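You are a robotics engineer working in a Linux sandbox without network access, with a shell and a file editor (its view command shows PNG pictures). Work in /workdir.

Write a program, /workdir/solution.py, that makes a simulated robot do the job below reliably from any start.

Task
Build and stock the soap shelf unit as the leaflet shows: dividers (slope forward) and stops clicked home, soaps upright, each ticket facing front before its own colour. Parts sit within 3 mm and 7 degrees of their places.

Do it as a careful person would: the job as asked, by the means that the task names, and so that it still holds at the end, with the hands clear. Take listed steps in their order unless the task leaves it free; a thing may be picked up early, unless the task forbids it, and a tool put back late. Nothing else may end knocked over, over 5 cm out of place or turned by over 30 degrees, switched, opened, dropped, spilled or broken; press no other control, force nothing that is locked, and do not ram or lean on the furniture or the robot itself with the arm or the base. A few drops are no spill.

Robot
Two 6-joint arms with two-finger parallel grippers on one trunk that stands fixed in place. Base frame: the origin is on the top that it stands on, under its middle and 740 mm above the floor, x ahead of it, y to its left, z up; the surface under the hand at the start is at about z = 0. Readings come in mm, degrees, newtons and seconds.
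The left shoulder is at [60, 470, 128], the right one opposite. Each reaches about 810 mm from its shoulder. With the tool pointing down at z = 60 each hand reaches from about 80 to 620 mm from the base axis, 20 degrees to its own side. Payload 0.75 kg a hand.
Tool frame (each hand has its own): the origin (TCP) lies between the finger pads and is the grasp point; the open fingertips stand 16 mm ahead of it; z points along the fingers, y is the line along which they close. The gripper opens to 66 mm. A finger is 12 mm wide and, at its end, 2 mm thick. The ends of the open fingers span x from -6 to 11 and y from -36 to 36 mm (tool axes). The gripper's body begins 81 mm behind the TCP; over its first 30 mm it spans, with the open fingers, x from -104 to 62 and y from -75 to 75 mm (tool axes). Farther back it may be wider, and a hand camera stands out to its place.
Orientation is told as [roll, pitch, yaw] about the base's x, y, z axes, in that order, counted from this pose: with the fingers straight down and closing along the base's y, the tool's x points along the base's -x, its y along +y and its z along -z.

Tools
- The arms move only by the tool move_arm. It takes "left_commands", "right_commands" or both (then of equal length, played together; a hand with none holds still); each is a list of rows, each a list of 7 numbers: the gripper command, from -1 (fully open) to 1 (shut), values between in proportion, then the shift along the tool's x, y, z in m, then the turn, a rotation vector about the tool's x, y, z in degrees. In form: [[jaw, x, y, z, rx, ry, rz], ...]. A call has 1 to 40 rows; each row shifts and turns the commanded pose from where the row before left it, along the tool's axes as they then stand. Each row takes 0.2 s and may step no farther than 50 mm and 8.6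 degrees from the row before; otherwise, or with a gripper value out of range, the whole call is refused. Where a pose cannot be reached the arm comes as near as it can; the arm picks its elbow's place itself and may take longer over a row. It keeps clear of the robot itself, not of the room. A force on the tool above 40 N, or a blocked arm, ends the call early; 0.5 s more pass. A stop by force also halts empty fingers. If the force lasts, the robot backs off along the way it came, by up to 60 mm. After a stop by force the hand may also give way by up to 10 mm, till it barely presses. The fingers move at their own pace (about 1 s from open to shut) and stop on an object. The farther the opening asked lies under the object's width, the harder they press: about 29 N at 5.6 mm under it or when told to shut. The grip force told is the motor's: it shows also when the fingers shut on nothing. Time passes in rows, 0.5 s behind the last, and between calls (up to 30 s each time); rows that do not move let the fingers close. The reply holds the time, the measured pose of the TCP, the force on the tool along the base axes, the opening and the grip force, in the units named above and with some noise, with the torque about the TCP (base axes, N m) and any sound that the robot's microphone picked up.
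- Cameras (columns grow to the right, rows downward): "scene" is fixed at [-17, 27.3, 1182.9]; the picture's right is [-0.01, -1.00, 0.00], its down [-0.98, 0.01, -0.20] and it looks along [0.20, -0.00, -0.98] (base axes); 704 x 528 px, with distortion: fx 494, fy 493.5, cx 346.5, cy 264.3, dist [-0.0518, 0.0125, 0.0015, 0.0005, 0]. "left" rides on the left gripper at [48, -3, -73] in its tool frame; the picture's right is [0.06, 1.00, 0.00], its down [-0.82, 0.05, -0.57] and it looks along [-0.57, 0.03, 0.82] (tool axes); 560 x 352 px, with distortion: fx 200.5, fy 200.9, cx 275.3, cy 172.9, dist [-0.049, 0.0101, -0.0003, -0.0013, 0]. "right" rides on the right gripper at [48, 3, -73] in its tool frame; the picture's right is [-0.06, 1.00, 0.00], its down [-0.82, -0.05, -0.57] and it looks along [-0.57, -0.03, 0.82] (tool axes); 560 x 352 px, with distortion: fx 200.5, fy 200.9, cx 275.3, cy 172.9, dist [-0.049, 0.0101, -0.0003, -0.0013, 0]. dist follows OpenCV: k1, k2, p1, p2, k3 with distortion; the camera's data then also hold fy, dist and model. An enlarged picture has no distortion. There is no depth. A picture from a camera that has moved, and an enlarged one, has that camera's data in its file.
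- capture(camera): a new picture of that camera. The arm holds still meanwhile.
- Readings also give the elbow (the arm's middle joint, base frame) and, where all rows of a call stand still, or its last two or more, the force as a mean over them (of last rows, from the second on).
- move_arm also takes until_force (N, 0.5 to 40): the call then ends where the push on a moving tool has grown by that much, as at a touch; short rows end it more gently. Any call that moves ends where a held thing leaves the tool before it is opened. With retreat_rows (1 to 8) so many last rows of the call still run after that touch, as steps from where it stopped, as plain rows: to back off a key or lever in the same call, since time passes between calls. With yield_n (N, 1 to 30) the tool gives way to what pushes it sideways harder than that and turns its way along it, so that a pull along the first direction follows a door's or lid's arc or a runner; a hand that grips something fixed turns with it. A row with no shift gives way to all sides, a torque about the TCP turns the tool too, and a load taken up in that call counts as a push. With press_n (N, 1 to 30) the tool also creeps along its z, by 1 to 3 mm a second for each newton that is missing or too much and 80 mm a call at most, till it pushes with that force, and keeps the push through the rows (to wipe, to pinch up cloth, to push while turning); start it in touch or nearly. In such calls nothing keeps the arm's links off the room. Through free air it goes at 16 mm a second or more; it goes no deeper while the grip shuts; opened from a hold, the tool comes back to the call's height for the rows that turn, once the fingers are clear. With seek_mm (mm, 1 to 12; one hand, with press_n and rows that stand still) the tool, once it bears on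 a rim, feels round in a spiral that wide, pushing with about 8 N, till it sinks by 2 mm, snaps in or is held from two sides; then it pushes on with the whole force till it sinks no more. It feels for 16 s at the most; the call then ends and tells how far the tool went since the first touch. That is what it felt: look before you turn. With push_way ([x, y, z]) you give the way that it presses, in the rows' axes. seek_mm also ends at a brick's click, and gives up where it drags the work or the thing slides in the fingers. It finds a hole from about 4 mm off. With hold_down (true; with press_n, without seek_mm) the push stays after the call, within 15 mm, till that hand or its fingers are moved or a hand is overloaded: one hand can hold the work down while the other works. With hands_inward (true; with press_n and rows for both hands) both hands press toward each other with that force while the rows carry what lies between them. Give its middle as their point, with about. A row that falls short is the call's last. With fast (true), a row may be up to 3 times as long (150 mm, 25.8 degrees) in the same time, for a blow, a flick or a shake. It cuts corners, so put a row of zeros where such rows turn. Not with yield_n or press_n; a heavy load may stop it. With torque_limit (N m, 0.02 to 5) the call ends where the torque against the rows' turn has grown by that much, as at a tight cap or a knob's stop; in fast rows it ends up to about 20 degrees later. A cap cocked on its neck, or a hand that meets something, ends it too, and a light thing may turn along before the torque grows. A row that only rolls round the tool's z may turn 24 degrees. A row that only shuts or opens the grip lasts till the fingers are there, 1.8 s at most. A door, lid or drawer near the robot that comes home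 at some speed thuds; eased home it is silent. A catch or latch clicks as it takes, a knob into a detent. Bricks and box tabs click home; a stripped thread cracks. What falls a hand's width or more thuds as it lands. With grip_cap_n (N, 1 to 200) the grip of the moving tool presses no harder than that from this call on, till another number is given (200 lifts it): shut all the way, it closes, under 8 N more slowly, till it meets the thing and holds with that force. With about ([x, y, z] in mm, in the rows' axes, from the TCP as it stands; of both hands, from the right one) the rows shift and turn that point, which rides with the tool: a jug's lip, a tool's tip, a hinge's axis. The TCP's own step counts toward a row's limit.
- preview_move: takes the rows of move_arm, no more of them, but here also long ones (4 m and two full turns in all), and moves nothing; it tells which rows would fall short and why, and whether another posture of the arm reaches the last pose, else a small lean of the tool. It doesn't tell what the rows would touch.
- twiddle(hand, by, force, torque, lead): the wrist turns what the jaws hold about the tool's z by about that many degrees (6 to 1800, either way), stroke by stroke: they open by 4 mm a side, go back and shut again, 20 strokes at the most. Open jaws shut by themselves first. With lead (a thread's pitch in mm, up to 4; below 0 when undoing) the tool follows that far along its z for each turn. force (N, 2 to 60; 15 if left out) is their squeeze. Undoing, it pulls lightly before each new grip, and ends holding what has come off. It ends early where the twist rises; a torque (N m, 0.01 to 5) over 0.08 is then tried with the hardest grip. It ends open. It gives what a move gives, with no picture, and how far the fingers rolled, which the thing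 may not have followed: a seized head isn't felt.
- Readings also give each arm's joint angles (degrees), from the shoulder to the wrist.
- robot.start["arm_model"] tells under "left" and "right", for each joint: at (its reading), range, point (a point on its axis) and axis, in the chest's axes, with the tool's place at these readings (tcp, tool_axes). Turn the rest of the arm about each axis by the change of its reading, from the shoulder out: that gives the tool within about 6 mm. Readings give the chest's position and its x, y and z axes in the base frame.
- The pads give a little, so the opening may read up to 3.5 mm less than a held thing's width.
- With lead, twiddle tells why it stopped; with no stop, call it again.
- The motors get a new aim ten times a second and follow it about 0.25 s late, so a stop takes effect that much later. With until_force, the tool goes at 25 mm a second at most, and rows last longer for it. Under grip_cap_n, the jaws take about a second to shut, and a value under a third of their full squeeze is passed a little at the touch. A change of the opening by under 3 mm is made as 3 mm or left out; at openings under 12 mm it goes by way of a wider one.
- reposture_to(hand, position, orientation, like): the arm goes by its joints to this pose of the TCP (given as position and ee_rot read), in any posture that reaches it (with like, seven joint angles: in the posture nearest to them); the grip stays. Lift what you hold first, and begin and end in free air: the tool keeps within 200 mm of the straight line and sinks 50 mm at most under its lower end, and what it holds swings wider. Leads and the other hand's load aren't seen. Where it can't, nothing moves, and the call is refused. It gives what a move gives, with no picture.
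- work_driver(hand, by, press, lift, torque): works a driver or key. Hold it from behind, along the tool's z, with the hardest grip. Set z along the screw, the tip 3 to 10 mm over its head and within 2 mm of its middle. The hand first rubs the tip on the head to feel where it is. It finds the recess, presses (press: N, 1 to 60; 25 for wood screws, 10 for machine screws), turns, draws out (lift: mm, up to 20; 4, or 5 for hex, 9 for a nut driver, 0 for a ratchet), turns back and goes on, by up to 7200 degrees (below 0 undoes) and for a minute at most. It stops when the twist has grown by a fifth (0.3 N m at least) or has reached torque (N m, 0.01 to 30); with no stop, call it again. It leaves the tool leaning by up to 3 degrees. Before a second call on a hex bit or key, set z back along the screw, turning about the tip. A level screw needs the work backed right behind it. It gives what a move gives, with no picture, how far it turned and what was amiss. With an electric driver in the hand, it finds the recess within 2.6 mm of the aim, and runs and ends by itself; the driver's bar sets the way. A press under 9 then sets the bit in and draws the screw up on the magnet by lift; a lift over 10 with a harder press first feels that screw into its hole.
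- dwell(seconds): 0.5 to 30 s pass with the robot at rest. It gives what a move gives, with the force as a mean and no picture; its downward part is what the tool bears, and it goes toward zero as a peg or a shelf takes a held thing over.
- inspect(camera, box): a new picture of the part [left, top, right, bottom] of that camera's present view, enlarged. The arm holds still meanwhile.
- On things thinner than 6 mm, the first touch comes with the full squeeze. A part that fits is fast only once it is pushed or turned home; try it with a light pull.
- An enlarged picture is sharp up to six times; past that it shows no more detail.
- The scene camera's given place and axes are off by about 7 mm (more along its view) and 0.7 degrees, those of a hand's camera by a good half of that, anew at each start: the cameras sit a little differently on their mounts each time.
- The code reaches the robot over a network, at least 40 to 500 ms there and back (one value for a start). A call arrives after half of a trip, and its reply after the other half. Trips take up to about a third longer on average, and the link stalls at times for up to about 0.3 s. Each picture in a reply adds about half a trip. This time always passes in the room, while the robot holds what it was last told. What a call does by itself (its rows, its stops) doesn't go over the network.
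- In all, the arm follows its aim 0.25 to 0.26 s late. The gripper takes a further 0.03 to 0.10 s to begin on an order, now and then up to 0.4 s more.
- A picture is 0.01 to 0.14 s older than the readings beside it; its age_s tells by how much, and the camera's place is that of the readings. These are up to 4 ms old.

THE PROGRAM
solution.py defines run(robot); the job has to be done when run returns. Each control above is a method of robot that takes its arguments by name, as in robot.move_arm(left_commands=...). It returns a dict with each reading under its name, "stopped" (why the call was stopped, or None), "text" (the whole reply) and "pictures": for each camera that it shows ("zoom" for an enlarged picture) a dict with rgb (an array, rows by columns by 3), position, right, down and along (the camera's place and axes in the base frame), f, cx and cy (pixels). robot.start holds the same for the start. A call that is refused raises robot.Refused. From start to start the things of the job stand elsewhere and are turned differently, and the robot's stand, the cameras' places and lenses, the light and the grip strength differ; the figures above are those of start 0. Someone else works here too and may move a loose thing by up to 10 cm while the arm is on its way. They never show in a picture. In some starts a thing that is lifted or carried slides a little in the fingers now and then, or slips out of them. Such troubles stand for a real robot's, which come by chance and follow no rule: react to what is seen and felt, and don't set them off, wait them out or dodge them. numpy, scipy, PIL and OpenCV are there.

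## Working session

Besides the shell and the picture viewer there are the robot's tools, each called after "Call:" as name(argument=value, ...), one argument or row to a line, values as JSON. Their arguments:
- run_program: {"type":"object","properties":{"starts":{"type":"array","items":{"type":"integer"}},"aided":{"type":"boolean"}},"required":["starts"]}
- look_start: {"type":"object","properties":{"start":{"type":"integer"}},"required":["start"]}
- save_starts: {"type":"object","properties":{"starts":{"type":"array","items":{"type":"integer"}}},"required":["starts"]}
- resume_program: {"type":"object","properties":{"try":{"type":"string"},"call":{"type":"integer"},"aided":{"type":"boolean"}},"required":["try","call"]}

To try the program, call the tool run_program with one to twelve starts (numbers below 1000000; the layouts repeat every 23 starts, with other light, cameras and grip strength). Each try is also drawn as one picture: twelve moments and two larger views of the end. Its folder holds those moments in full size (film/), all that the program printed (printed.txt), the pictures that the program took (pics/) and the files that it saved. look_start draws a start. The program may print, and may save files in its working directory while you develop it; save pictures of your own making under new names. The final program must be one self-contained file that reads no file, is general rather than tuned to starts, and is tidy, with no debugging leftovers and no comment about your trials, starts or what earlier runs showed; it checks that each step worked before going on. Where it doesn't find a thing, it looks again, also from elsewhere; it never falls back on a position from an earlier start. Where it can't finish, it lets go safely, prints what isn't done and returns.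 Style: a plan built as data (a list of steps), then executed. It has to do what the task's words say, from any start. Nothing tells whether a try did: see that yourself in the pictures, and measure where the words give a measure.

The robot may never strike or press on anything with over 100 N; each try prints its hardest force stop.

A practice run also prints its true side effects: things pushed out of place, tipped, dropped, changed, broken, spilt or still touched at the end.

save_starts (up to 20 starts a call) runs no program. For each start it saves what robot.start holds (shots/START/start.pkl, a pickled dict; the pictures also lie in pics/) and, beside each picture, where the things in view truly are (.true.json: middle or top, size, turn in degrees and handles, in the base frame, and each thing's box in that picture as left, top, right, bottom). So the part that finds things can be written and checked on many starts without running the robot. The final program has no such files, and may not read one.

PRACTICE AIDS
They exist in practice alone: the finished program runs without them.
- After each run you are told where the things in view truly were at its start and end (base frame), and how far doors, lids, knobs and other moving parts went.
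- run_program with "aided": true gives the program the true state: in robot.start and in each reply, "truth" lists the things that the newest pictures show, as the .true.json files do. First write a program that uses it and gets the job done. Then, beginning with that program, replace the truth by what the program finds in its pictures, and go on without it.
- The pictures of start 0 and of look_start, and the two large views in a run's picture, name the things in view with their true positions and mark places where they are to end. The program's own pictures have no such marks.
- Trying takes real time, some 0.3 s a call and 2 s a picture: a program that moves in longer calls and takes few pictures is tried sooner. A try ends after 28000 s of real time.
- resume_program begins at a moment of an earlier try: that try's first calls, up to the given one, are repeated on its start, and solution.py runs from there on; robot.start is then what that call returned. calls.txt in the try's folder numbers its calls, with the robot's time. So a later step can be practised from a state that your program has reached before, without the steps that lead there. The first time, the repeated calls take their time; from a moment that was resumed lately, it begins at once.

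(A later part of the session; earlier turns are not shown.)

```bash
cd /workdir && ls && wc -l src/* && cat build.py
```

```text
build.py
cal.pkl
coarse.pkl
dev.py
ed.py
exp
geofit.py
lib.py
log.txt
m1.png
m2.png
mkresume.py
mont.py
pics
runs
shots
solution.py
src
start0
   125 src/a_geometry.py
   111 src/b_picture.py
   219 src/c_models.py
   158 src/d_fitting.py
   142 src/e_survey.py
   109 src/f_finding.py
   228 src/g_arm.py
   329 src/h_room.py
   218 src/i_planning.py
   249 src/j_handling.py
   221 src/k_job.py
  2109 total
import glob,sys
def build(extra=(),out='solution.py',skip=()):
    fs=[f for f in sorted(glob.glob('/workdir/src/*.py')) if not any(s in f for s in skip)]+list(extra)
    open('/workdir/'+out,'w').write('\n\n'.join(open(f).read().strip('\n')+'\n' for f in fs))
if __name__=='__main__':
    build(out='lib.py')
    build(sys.argv[1:])
```

```bash
cd /workdir && python3 build.py && cp -r src /tmp/src_pre_tidy && sed -n 1,620p solution.py
```

```text
import collections
import contextlib
import functools
import itertools
import math
from dataclasses import dataclass, replace

import cv2
import numpy as np
from scipy.optimize import least_squares
from scipy.spatial import ConvexHull
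from scipy.spatial.transform import Rotation


# ---------------------------------------------------------------- geometry (mm, degrees)

def turn(axis, degrees):
    """Rotation matrix about the coordinate axis 0, 1 or 2."""
    c, s = math.cos(math.radians(degrees)), math.sin(math.radians(degrees))
    i, j = (axis + 1) % 3, (axis + 2) % 3
    m = np.eye(3)
    m[i, i], m[i, j], m[j, i], m[j, j] = c, -s, s, c
    return m


def frame(position=(0, 0, 0), rotation=None):
    t = np.eye(4)
    t[:3, 3] = position
    if rotation is not None:
        t[:3, :3] = rotation
    return t


def flat(x, y, yaw=0.0, z=0.0):
    return frame((x, y, z), turn(2, yaw))


def inverse(t):
    return frame(-t[:3, :3].T @ t[:3, 3], t[:3, :3].T)


def apply(t, points):
    return np.asarray(points, float) @ t[:3, :3].T + t[:3, 3]


def twist(six):
    """Frame from a shift and a rotation vector."""
    return frame(six[:3], cv2.Rodrigues(np.radians(np.asarray(six[3:], float)))[0])


def untwist(t):
    return np.r_[t[:3, 3], Rotation.from_matrix(t[:3, :3]).as_rotvec(degrees=True)]


def shifted(t, offset):
    return frame(t[:3, 3] + offset, t[:3, :3])


def yaw_of(t):
    return math.degrees(math.atan2(t[1, 0], t[0, 0]))


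def levelled(t):
    return flat(t[0, 3], t[1, 3], yaw_of(t))


def slid_on_level(old, new, point):
    """The frame that comes nearest to `new` by shifting and turning `old` on the level, about a point of its own."""
    pivot = frame(apply(old, point))
    return pivot @ levelled(inverse(pivot) @ new @ inverse(old) @ pivot) @ inverse(pivot) @ old


def distance(a, b):
    return float(np.linalg.norm(a[:3, 3] - b[:3, 3]))


def unit(v):
    return v / np.maximum(np.linalg.norm(v, axis=-1, keepdims=True), 1e-9)


def between(a, b, share):
    step = untwist(inverse(a) @ b)
    return a @ twist(step * share)


DOWN = np.diag([-1.0, 1.0, -1.0])


# ---------------------------------------------------------------- arm kinematics

UPPER_ARM = np.array([60.0, 0.0, 300.0])
FOREARM = 300.0
HAND = 200.0
JOINT_AXES = (2, 1, 1, 2, 1, 2)
JOINT_LOW = np.array([-172.0, -100.0, 4.0, -172.0, -102.0, -172.0])
JOINT_HIGH = np.array([172.0, 68.0, 174.0, 172.0, 123.0, 172.0])


def chain(shoulder, q):
    """Tool frame, joint points and joint axes for the joint angles q."""
    links = (None, UPPER_ARM, (0, 0, FOREARM), None, (0, 0, HAND), None)
    rotation, point = np.eye(3), np.array(shoulder, float)
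    points, axes = [], []
    for axis, angle, link in zip(JOINT_AXES, q, links):
        points.append(point)
        axes.append(rotation[:, axis])
        rotation = rotation @ turn(axis, angle)
        if link is not None:
            point = point + rotation @ link
    return frame(point, rotation), np.array(points), np.array(axes)


def joints_for(shoulder, tool):
    """Joint angles (elbow up, wrist unflipped) of a tool frame; out of reach, the elbow is straight."""
    wrist = tool[:3, 3] - HAND * tool[:3, 2] - shoulder
    upper, span = np.linalg.norm(UPPER_ARM), np.linalg.norm(wrist)
    bend = (span ** 2 - upper ** 2 - FOREARM ** 2) / (2 * upper * FOREARM)
    bend = math.acos(np.clip(bend, -1, 1))
    crook = math.atan2(UPPER_ARM[0], UPPER_ARM[2])
    lean = math.atan2(math.hypot(wrist[0], wrist[1]), wrist[2])
    lean -= math.atan2(FOREARM * math.sin(bend), upper + FOREARM * math.cos(bend))
    q = np.degrees([math.atan2(wrist[1], wrist[0]), lean - crook, bend + crook])
    m = (turn(2, q[0]) @ turn(1, q[1] + q[2])).T @ tool[:3, :3]
    hand = (math.atan2(m[1, 2], m[0, 2]), math.acos(np.clip(m[2, 2], -1, 1)), math.atan2(m[2, 1], -m[2, 0]))
    return np.r_[q, np.degrees(hand)]


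# ---------------------------------------------------------------- pictures

class Picture:
    """A picture with its lens and its camera's frame as read."""

    def __init__(self, data):
        self.rgb = np.ascontiguousarray(data["rgb"], dtype=np.uint8)
        axes = np.array([data["right"], data["down"], data["along"]], float).T
        self.pose = frame(data["position"], Rotation.from_matrix(axes).as_matrix())
        self.focal = np.array([data["f"], data.get("fy", data["f"])], float)
        self.centre = np.array([data["cx"], data["cy"]], float)
        self.lens = np.array(data.get("dist", np.zeros(5)), float)
        self.size = np.array(self.rgb.shape[1::-1])
        self.tones = tones_of(self.rgb)

    def project(self, points):
        """Pixels of points given in the camera's frame."""
        depth = np.maximum(points[..., 2], 1e-3)
        x, y = np.clip(points[..., 0] / depth, -3, 3), np.clip(points[..., 1] / depth, -3, 3)
        k1, k2, p1, p2, k3 = self.lens
        r = x * x + y * y
        swell = 1 + r * (k1 + r * (k2 + r * k3))
        bent = (x * swell + 2 * p1 * x * y + p2 * (r + 2 * x * x), y * swell + 2 * p2 * x * y + p1 * (r + 2 * y * y))
        return np.stack(bent, -1) * self.focal + self.centre

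    def rays(self, pixels):
        """Directions, in the camera's frame, of pixels."""
        pixels = np.asarray(pixels, float)
        rays = np.concatenate([(pixels - self.centre) / self.focal, np.ones(pixels.shape[:-1] + (1,))], -1)
        for _ in range(8 if self.lens.any() else 0):
            rays[..., :2] += (pixels - self.project(rays)) / self.focal
        return rays

    def holds(self, pixels, margin=2.0):
        return np.all((pixels >= margin) & (pixels <= self.size - 1 - margin), -1)

    def likeness(self):
        """For each colour, how surely each pixel has it (0 to 1), with the camera's cast taken out."""
        warm, green = (self.tones[..., i] / (self.tones[..., 0] + 5) for i in (1, 2))
        grey = (np.abs(warm) < 0.35) & (np.abs(green) < 0.12)
        if grey.mean() > 0.1:
            warm, green = warm - np.median(warm[grey]), green - np.median(green[grey])
        level = 1 - ramp(np.abs(green), 0.1, 0.2)
        return {"green": ramp(green - 0.3 * np.abs(warm), 0.05, 0.2), "pink": ramp(-green - 0.12 * np.abs(warm), 0.04, 0.14),
                "orange": ramp(warm, 0.3, 0.6) * level, "wood": ramp(warm, 0.15, 0.35) * level}

    def glare(self):
        """How surely each pixel is too bright to have a colour (0 to 1)."""
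        return ramp(self.tones[..., 0] / np.percentile(self.tones[..., 0], 70), 1.2, 1.5)

    def sample(self, pixels, image=None):
        """Values of an image (the tones by default) at pixels of any array shape."""
        image = self.tones if image is None else image
        spots = np.asarray(pixels, np.float32).reshape(-1, 2)
        padded = np.zeros((-(-len(spots) // 512) * 512 or 512, 2), np.float32)
        padded[:len(spots)] = spots
        found = cv2.remap(image, padded.reshape(-1, 512, 2), None, cv2.INTER_LINEAR, borderMode=cv2.BORDER_REPLICATE)
        return found.reshape((-1,) + image.shape[2:])[:len(spots)].reshape(np.shape(pixels)[:-1] + image.shape[2:])


def ramp(values, zero, one):
    return np.clip((values - zero) / (one - zero), 0, 1).astype(np.float32)


def tones_of(rgb):
    """Brightness and two colour channels: warm and green."""
    r, g, b = np.moveaxis(rgb.astype(np.float32) + 4, -1, 0)
    return np.dstack([(r + g + b) / 3, r - b, g - (r + b) / 2])


@dataclass
class Grid:
    """A level grid of cells in some frame: rows run along x, columns along y."""
    low: tuple
    high: tuple
    step: float

    def points(self, z):
        x, y = (np.arange(a, b + 1e-6, self.step) for a, b in zip(self.low, self.high))
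        x, y = np.meshgrid(x, y, indexing="ij")
        return np.dstack([x, y, np.full_like(x, z)])

    def place(self, row, column):
        return self.low[0] + row * self.step, self.low[1] + column * self.step


def from_above(picture, camera, grid, z, image=None):
    """The picture laid on a level plane, and the cells that it covers."""
    points = apply(inverse(camera), grid.points(z))
    pixels = picture.project(points)
    return picture.sample(pixels, image), picture.holds(pixels) & (points[..., 2] > 10)


def best_match(image, grid, pattern, yaws, reach, within=np.inf):
    """Score and level frame at which a pattern (a function of x, y) agrees best with a laid-out image."""
    half = int(reach / grid.step)
    offsets = np.arange(-half, half + 1) * grid.step
    x, y = np.meshgrid(offsets, offsets, indexing="ij")
    padded = cv2.copyMakeBorder(image.astype(np.float32), half, half, half, half, cv2.BORDER_CONSTANT, value=0)
    outside = np.linalg.norm(grid.points(0.0), axis=-1) > within
    best = (-np.inf, None)
    for yaw in yaws:
        c, s = math.cos(math.radians(yaw)), math.sin(math.radians(yaw))
        scores = cv2.matchTemplate(padded, pattern(c * x + s * y, c * y - s * x).astype(np.float32), cv2.TM_CCORR)
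        scores[outside] = -np.inf
        row, column = np.unravel_index(np.argmax(scores), scores.shape)
        if scores[row, column] > best[0]:
            best = (float(scores[row, column]), flat(*grid.place(row, column), yaw))
    return best


# ---------------------------------------------------------------- shapes of the things

# Rough tones (log brightness against the table, warm, green) of each material's top and side.
TONES = {
    "table": ((0.0, -0.1, 0.0), (0.0, -0.1, 0.0)),
    "base": ((0.0, -0.15, 0.0), (-0.9, 0.1, 0.2)),
    "slot": ((-1.5, -0.1, 0.0), (-1.5, -0.1, 0.0)),
    "wood": ((0.15, 0.65, 0.0), (-0.5, 0.7, 0.0)),
    "white": ((0.75, 0.0, 0.0), (0.0, 0.15, 0.0)),
    "band": ((0.0, -0.1, 0.0), (0.0, -0.1, 0.0)),
    "grey": ((0.5, -0.1, 0.0), (-0.25, 0.1, 0.0)),
    "dark": ((-0.35, -0.1, 0.0), (-1.0, 0.1, 0.0)),
    "green": ((0.2, 0.1, 0.55), (-0.6, 0.15, 0.8)),
    "pink": ((0.5, 0.35, -0.4), (-0.25, 0.45, -0.55)),
    "orange": ((0.4, 1.05, 0.0), (-0.35, 1.4, -0.05)),
    "black": ((-1.3, 0.0, 0.0), (-1.3, 0.0, 0.0)),
    "unsure": ((-2.0, 0.0, 0.0), (-2.0, 0.0, 0.0)),
}
TONE_INDEX = {name: 2 * i for i, name in enumerate(TONES)}
COLOURS = ("green", "pink", "orange")
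CHAMFER = 1.2


def contrast_between(one, other):
    """How the tones rise across an edge between two (material, face). Coloured things are told by colour alone."""
    a, b = (math.exp(TONES[name][face][0]) * np.r_[1, TONES[name][face][1:]] for name, face in (one, other))
    rise = (a - b) / (a[0] + b[0]) * (2, 3, 3)
    if one[0] == other[0]:
        return unit(rise) * (one[0] in ("base", "wood"))
    if one[0] in COLOURS or other[0] in COLOURS:
        return 1.3 * unit(np.r_[0, a[1:] / a[0] - b[1:] / b[0]])
    return unit(rise) * (np.linalg.norm(rise) > 0.3)


FACES = list(itertools.product(TONES, (0, 1)))
CONTRASTS = np.array([[contrast_between(one, other) for other in FACES] for one in FACES], np.float32)


class Solid:
    """A convex body with its faces, and points along its edges."""

    def __init__(self, corners, material, slots=(), spacing=1.5, edges=True):
        self.corners = np.array(corners, float)
        self.slots = np.array(slots, float).reshape(-1, 4)
        self.planes = np.unique(np.round(ConvexHull(self.corners).equations, 6) + 0.0, axis=0)
        self.tones = TONE_INDEX[material] + (self.planes[:, 2] < 0.5)
        on = np.abs(self.corners @ self.planes[:, :3].T + self.planes[:, 3]) < 1e-2
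        count = len(self.corners) if edges else 0
        lines = [(self.corners[i], self.corners[j]) for i in range(count) for j in range(i) if (on[i] & on[j]).sum() > 1]
        self.directions = np.unique(np.round([unit(b - a) for a, b in lines], 3).reshape(-1, 3), axis=0)
        top = self.corners[:, 2].max()
        for x, y, half_x, half_y in self.slots:
            for wider in (0, CHAMFER):
                rim = [np.array([x + i * (half_x + wider), y + j * (half_y + wider), top - CHAMFER + wider])
                       for i, j in ((1, 1), (1, -1), (-1, -1), (-1, 1))]
                lines += [(rim[i], rim[i - 1]) for i in range(4)]
        points, ways, numbers = [np.zeros((0, 3))], [np.zeros((0, 3))], [np.zeros(0, int)]
        for number, (a, b) in enumerate(lines):
            count = max(4, int(np.linalg.norm(b - a) / spacing))
            points.append(a + (b - a) * ((np.arange(count) + 0.5) / count)[:, None])
            ways.append(np.tile(unit(b - a), (count, 1)))
            numbers.append(np.full(count, number))
        self.points, self.ways, self.lines = (np.concatenate(part) for part in (points, ways, numbers))

    def hit(self, origin, rays):
        """Ray lengths to the surface (inf on a miss) and the tones found there."""
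        slope = rays @ self.planes[:, :3].T
        slope[np.abs(slope) < 1e-9] = 1e-9
        length = -(self.planes[:, :3] @ origin + self.planes[:, 3]) / slope
        entry = np.where(slope < 0, length, -np.inf)
        face, near = entry.argmax(1), entry.max(1)
        near = np.where((near < np.where(slope > 0, length, np.inf).min(1)) & (near > 0), near, np.inf)
        tones = self.tones[face]
        if len(self.slots):
            deeper = near + CHAMFER / np.maximum(-rays[:, 2], 1e-3)
            entered = self.in_slot(origin + rays * np.minimum(near, 1e6)[:, None], CHAMFER)
            sunk = entered & self.in_slot(origin + rays * np.minimum(deeper, 1e6)[:, None], 0)
            near, tones = np.where(entered, deeper, near), np.where(sunk, TONE_INDEX["slot"], tones)
        return near, tones

    def in_slot(self, points, wider):
        return np.all(np.abs(points[:, None, :2] - self.slots[:, :2]) < self.slots[:, 2:] + wider, -1).any(1)


def block(xs, ys, zs, material, **options):
    return Solid([(x, y, z) for x in xs for y in ys for z in zs], material, **options)


@dataclass(frozen=True, eq=False)
class Shape:
    """A part's body. Its frame lies in the middle of its foot: x across its faces, z up."""
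    kind: str
    material: str
    solids: tuple
    thickness: float
    length: float
    height: float

    @property
    def clicks(self):
        return self.kind not in ("ticket", "soap")

    @property
    def middle(self):
        return np.array([0.0, 0.0, self.height / 2])


def plate_shape(kind, material, thickness, length, height, *extras):
    body = block((-thickness / 2, thickness / 2), (-length / 2, length / 2), (0, height), material)
    return Shape(kind, material, (body,) + extras, thickness, length, height)


DIVIDER_OUTLINE = ((-50, 0), (50, 0), (50, 30), (14, 58), (-46, 58), (-50, 54))
DIVIDER = Shape("divider", "white", (Solid([(x, y, z) for x in (-2, 2) for y, z in DIVIDER_OUTLINE], "white"),), 4, 100, 58)
FRONT_STOP = plate_shape("front stop", "grey", 4, 48, 34)
RIB = Solid([(x, y, z) for y in (-1.5, 1.5) for x, z in ((2, 10), (16, 10), (2, 40))], "dark")
BACK_STOP = plate_shape("back stop", "dark", 4, 36, 60, RIB)
TICKETS = {colour: plate_shape("ticket", colour, 3, 48, 34) for colour in COLOURS}
SOAP_BANDS = tuple(block(xs, (-26.6, 26.6), (0.3, 16), "band") for xs in ((-13.35, -13.1), (13.1, 13.35)))
SOAPS = {colour: Shape("soap", colour, (block((-13.3, 13.3), (-26.7, 26.7), (0.2, 83.7), colour),) + SOAP_BANDS, 27, 54, 84)
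         for colour in COLOURS}

TABLE = block((-3000, 3000), (-3000, 3000), (-50, 0), "table", edges=False)

# The base's frame lies on the table under its middle, x toward its back, y to the left.
DECK = 18.0
SLOT_FLOOR = 9.0
LANES = (64.0, 0.0, -64.0)
DIVIDER_YS = (96.0, 32.0, -32.0, -96.0)
DIVIDER_X, BACK_STOP_X, FRONT_STOP_X, TICKET_X = 9.1, 33.2, -28.0, -57.1
RIM = 0.3
BASE_SLOTS = [(DIVIDER_X, y, 50 + RIM, 2 + RIM) for y in DIVIDER_YS] + [
    (x, y, shape.thickness / 2 + RIM, shape.length / 2 + RIM) for y in LANES
    for x, shape in ((BACK_STOP_X, BACK_STOP), (FRONT_STOP_X, FRONT_STOP), (TICKET_X, TICKETS["green"]))]
BASE = block((-72, 72), (-112, 112), (0, DECK), "base", slots=BASE_SLOTS)

# The rack's frame lies on the table under its middle ticket, x toward the dividers.
RACK_TOP, RACK_FLOOR = 14.0, 6.0
RACK = block((-17, 255), (-98, 98), (0, RACK_TOP), "wood", spacing=2.5)
RACK_DIVIDER_XS = (130.0, 166.0, 202.0, 238.0)
RACK_FRONT_STOP_X, RACK_BACK_STOP_X = 40.0, 80.0


def wedge(material, *sections, **options):
    """Convex body through rectangles (z, xs, ys)."""
    return Solid([(x, y, z) for z, xs, ys in sections for x in xs for y in ys], material, **options)


# The hand in the tool's frame: one finger with the grip shut, and the body behind the fingers.
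TIP = 16.0
FINGER_END, FINGER_WAIST = (TIP, (-1.1, 9.1), (0, 1.4)), (-24, (-14.8, 17.2), (3.9, 19.5))
FINGER_ROOT = wedge("unsure", (-22, (-15, 18), (3.7, 20)), (-50, (-27, 28), (6.5, 37)), (-81, (-27, 28), (9, 42)), spacing=4)
FINGER_SEEN = (wedge("black", FINGER_END, FINGER_WAIST, spacing=1.0), FINGER_ROOT)
FINGER = (wedge("unsure", (TIP, (-6, 10), (-0.4, 2.2)), (-24, (-16, 18), (3.3, 20.3)), spacing=3), FINGER_ROOT)
HAND_BODY = (block((-45, 62), (-75, 75), (-220, -81), "unsure", spacing=50),
             block((-104, -45), (-30, 30), (-150, -81), "unsure", spacing=50),
             block((34, 62), (-16, 16), (-81, -66), "unsure", spacing=50))
FOREARM_BODY = block((-40, 40), (-40, 40), (0, FOREARM), "unsure", spacing=300)
PINCH = np.array([3.0, 0.0, 12.0])


def fingers(opening, solids=FINGER):
    """Both fingers as (solid, frame in the tool)."""
    sides = frame((0, opening / 2, 0)), frame((0, -opening / 2, 0), np.diag([1.0, -1.0, 1.0]))
    return [(solid, side) for side in sides for solid in solids]


def hand(opening):
    return fingers(opening) + [(solid, np.eye(4)) for solid in HAND_BODY]


def swivelled(held, angle):
    """The frame, in the tool, of a part that has turned between the pads."""
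    return frame(PINCH, turn(1, angle)) @ frame(-PINCH) @ held


def placed(shape, pose):
    return [(solid, pose) for solid in shape.solids]


def moved(t, bodies):
    return [(solid, t @ pose) for solid, pose in bodies]


def gap(body, other):
    """The widest gap between two convex bodies along any axis that could part them."""
    (a, b), t = (body[0], other[0]), inverse(other[1]) @ body[1]
    crossed = np.cross((a.directions @ t[:3, :3].T)[:, None], b.directions).reshape(-1, 3)
    axes = np.vstack([a.planes[:, :3] @ t[:3, :3].T, b.planes[:, :3], unit(crossed[np.abs(crossed).max(1) > 0.05])])
    first, second = apply(t, a.corners) @ axes.T, b.corners @ axes.T
    return np.maximum(first.min(0) - second.max(0), second.min(0) - first.max(0)).max()


class Obstacles:
    """Bodies to keep clear of."""

    def __init__(self, bodies):
        self.bodies = bodies
        corners = [apply(pose, solid.corners) for solid, pose in bodies]
        self.low, self.high = np.array([c.min(0) for c in corners]), np.array([c.max(0) for c in corners])

    def clearance(self, bodies, enough):
        """The least gap to some moving bodies, or `enough` where it is wider."""
        for solid, pose in bodies:
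            corners = apply(pose, solid.corners)
            apart = np.maximum(self.low - corners.max(0), corners.min(0) - self.high).max(1)
            for index in np.flatnonzero(apart < enough):
                enough = min(enough, gap((solid, pose), self.bodies[index]))
        return enough


def cast(rays, bodies):
    """Lengths and tones of what the camera's rays meet first among bodies in the camera's frame."""
    nearest, tones = np.full(len(rays), np.inf), np.zeros(len(rays), int)
    for solid, pose in bodies:
        length, tone = solid.hit(-pose[:3, 3] @ pose[:3, :3], rays @ pose[:3, :3])
        closer = length < nearest
        nearest[closer], tones[closer] = length[closer], tone[closer]
    return nearest, tones


# ---------------------------------------------------------------- fitting shapes to a picture

@dataclass
class Edges:
    """Points on a model's edges that a picture should show; a contrast of zero means either way."""
    points: np.ndarray
    ways: np.ndarray
    lines: np.ndarray
    contrast: np.ndarray
    outline: np.ndarray


@dataclass
class Fit:
    """A model's frame in the camera, what the picture tells of it, and how many of its edge points were seen:
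    their number, their share, and their share among those that would move if the frame were wrong."""
    pose: np.ndarray
    information: np.ndarray
    seen: int = 0
    share: float = 0.0
    proof: float = 0.0


def normals_of(picture, pose, points, ways):
    pixels = picture.project(apply(pose, points))
    along = unit(picture.project(apply(pose, points + 0.2 * ways)) - pixels)
    return pixels, np.stack([-along[:, 1], along[:, 0]], 1)


def visible_edges(picture, pose, model, scenery, screens):
    """The model's edge points in view. Scenery (model's frame) and screens (camera's) only hide."""
    points = np.concatenate([apply(t, solid.points) for solid, t in model])
    ways = np.concatenate([solid.ways @ t[:3, :3].T for solid, t in model])
    lines = np.concatenate([solid.lines + 200 * i for i, (solid, _) in enumerate(model)])
    seen = apply(pose, points)
    pixels, normals = normals_of(picture, pose, points, ways)
    keep = (seen[:, 2] > 20) & picture.holds(pixels, 4) & (np.abs(np.sum(unit(seen) * (ways @ pose[:3, :3].T), 1)) < 0.97)
    points, ways, lines, seen, pixels, normals = (a[keep] for a in (points, ways, lines, seen, pixels, normals))
    bodies = moved(pose, model + scenery) + screens
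    distance = np.linalg.norm(seen, axis=1)
    keep = cast(unit(seen), bodies)[0] > distance - 0.3
    points, ways, lines, seen, pixels, normals = (a[keep] for a in (points, ways, lines, seen, pixels, normals))
    side = normals * (0.25 * picture.focal[0] / seen[:, 2])[:, None]
    (one, ahead), (other, behind) = (cast(unit(picture.rays(pixels + s)), bodies) for s in (side, -side))
    outline = np.maximum(one, other) > np.minimum(one, other) + 4
    keep = (ahead != behind) & (np.maximum(ahead, behind) < TONE_INDEX["unsure"])
    return Edges(points[keep], ways[keep], lines[keep], CONTRASTS[ahead, behind][keep], outline[keep])


def edge_responses(picture, pose, edges, reach):
    """For each point, how well the picture shows its edge at offsets along its normal."""
    pixels, normals = normals_of(picture, pose, edges.points, edges.ways)
    offsets = np.arange(-math.ceil(reach) - 1.5, math.ceil(reach) + 1.6, 0.5)
    spots = pixels[:, None] + normals[:, None] * offsets[:, None]
    along = np.stack([normals[:, 1], -normals[:, 0]], 1)[:, None]
    profile = sum(picture.sample(spots + k * along) for k in (-1, 0, 1)) / 3
    profile = (profile[:, :-2] + profile[:, 1:-1] + profile[:, 2:]) / 3
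    ahead, behind = profile[:, 4:], profile[:, :-4]
    light = cv2.blur(profile[..., 0], (31, 1), borderType=cv2.BORDER_REPLICATE)
    rise = (ahead - behind) / (light[:, 2:-2, None] + 3)
    rise = np.where(edges.contrast.any(1)[:, None], np.einsum("noc,nc->no", rise, edges.contrast),
                    np.linalg.norm(rise, axis=2))
    return pixels, normals, offsets[3:-3], rise * picture.holds(spots[:, 3:-3], 1.5)


def edge_peaks(offsets, rise, reach):
    """Offset and strength of the best edge on each normal; near ones count for more."""
    peak = (rise[:, 1:-1] >= rise[:, :-2]) & (rise[:, 1:-1] > rise[:, 2:])
    worth = np.sqrt(np.clip(rise[:, 1:-1], 0, 0.6)) * peak * np.exp(-0.5 * (offsets[1:-1] / reach) ** 2)
    best, row = worth.argmax(1), np.arange(len(rise))
    before, at, after = rise[row, best], rise[row, best + 1], rise[row, best + 2]
    fine = 0.25 * (before - after) / np.minimum(before - 2 * at + after, -1e-6)
    return offsets[best + 1] + np.clip(fine, -0.25, 0.25), np.where(worth[row, best] > 0, at, 0.0)


def edge_slopes(picture, pose, points, normals):
    """Pixels that each point moves along its normal per mm and degree of the model."""
    seen = apply(pose, points)
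    pixels = picture.project(seen)
    slope = np.stack([np.sum((picture.project(seen + 0.01 * pose[:3, i]) - pixels) * normals, 1) for i in range(3)], 1) * 100
    return np.hstack([slope, np.radians(np.cross(points, slope))])


def line_shares(edges):
    """The points of one edge err together, so a long edge counts for less than its length."""
    return 1 / (1 + np.bincount(edges.lines)[edges.lines] / 4)


def search_edges(picture, pose, edges, doubt):
    """The frame, among those that the doubt allows along its three loosest ways, in which most edges are shown."""
    if len(edges.points) < 6:
        return pose
    shares, root = line_shares(edges) * np.where(edges.outline, 1, 0.25), np.linalg.cholesky(doubt)
    slopes = edge_slopes(picture, pose, edges.points, normals_of(picture, pose, edges.points, edges.ways)[1])
    ways = root @ np.linalg.svd(slopes @ root * np.sqrt(shares)[:, None], full_matrices=False)[2][:3].T
    moves = slopes @ ways
    shares *= np.sqrt(np.linalg.norm(moves, axis=1))
    widest = 2.5 * np.abs(moves).max(0)
    counts = np.clip(widest / 1.2, 1, 13).astype(int)
    trials = np.stack(np.meshgrid(*(np.linspace(-2.5, 2.5, 2 * count + 1) for count in counts)), -1).reshape(-1, 3)
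    _, _, offsets, rise = edge_responses(picture, pose, edges, min(widest.sum(), 90))
    worth = np.sqrt(np.clip(rise - 0.03, 0, 0.5)).astype(np.float32)
    worth = cv2.dilate(worth, np.ones((1, 2 * int((widest / counts).max() / 1.5) + 1))) * (shares / shares.sum())[:, None]
    scores = -0.004 * np.sum(trials ** 2, 1)
    for row, move in zip(worth, moves):
        scores += row.take(np.rint(2 * (trials @ move - offsets[0])).astype(int), mode="clip")
    return pose @ twist(ways @ trials[np.argmax(scores)])


def fit_edges(picture, guess, doubt, model, scenery=(), screens=(), reaches=(4, 3, 2, 1.5), start=None):
    """Fit a model's frame in the camera to the picture; doubt is the covariance of the guess."""
    pose, prior = start, np.linalg.inv(doubt)
    if start is None:
        pose = search_edges(picture, guess, visible_edges(picture, guess, model, list(scenery), list(screens)), doubt)
        reaches = np.multiply(reaches, max(1.0, picture.focal[0] / np.linalg.norm(guess[:3, 3]) / 2.5))
    for round_, reach in enumerate(reaches):
        if round_ % 2 == 0:
            edges = visible_edges(picture, pose, model, list(scenery), list(screens))
        if len(edges.points) < 6:
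            return Fit(guess, np.zeros((6, 6)))
        pixels, normals, offsets, rise = edge_responses(picture, pose, edges, reach)
        found, strength = edge_peaks(offsets, rise, reach)
        slopes = edge_slopes(picture, pose, edges.points, normals)
        blur = 0.25 + 0.1 * picture.focal[0] / apply(pose, edges.points)[:, 2]
        trust = np.clip((strength - 0.04) / 0.2, 0, 1) / blur ** 2 * line_shares(edges)
        off, step = untwist(inverse(guess) @ pose), np.zeros(6)
        for scale in (reach, reach, reach / 1.5, reach / 2, reach / 2):
            miss = found - slopes @ step
            weight = trust / (1 + (miss / (scale * np.maximum(blur / 0.5, 1))) ** 2) ** 2
            information = slopes.T @ (slopes * weight[:, None])
            step = np.linalg.solve(information + prior, slopes.T @ (weight * found) - prior @ off)
        pose = pose @ twist(step)
        good = (np.abs(found - slopes @ step) < 2.5 * blur) & (strength > 0.08)
    plain = 0.2 + edges.contrast.any(1)
    telling = plain * line_shares(edges) * np.sqrt(np.sum(slopes @ doubt * slopes, 1))
    return Fit(pose, information, int(good.sum()), np.average(good, weights=plain), np.average(good, weights=telling))


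def reaches_for(picture, guess, doubt):
    """How many pixels to search on each side of an edge, round by round."""
    reach = np.clip(3 * math.sqrt(np.trace(doubt[:3, :3])) * picture.focal[0] / np.linalg.norm(guess[:3, 3]), 4, 20)
    return (reach, reach, reach / 1.5, reach / 2, 3, 2, 1.5, 1.5) if reach > 5 else (4, 3, 2, 1.5)


def spread(shift, angle):
    """Covariance of a frame from the spreads of its three shifts and three turns."""
    return np.diag(np.r_[np.broadcast_to(shift, 3), np.broadcast_to(angle, 3)].astype(float) ** 2)


def adjoint(t):
    """Matrix that carries a small motion (mm, degrees) of frame t into the frame that t is given in."""
    r = t[:3, :3]
    return np.block([[r, np.radians(np.cross(t[:3, 3], r.T).T)], [np.zeros((3, 3)), r]])


def carried(doubt, t):
    a = adjoint(t)
    return a @ doubt @ a.T
```

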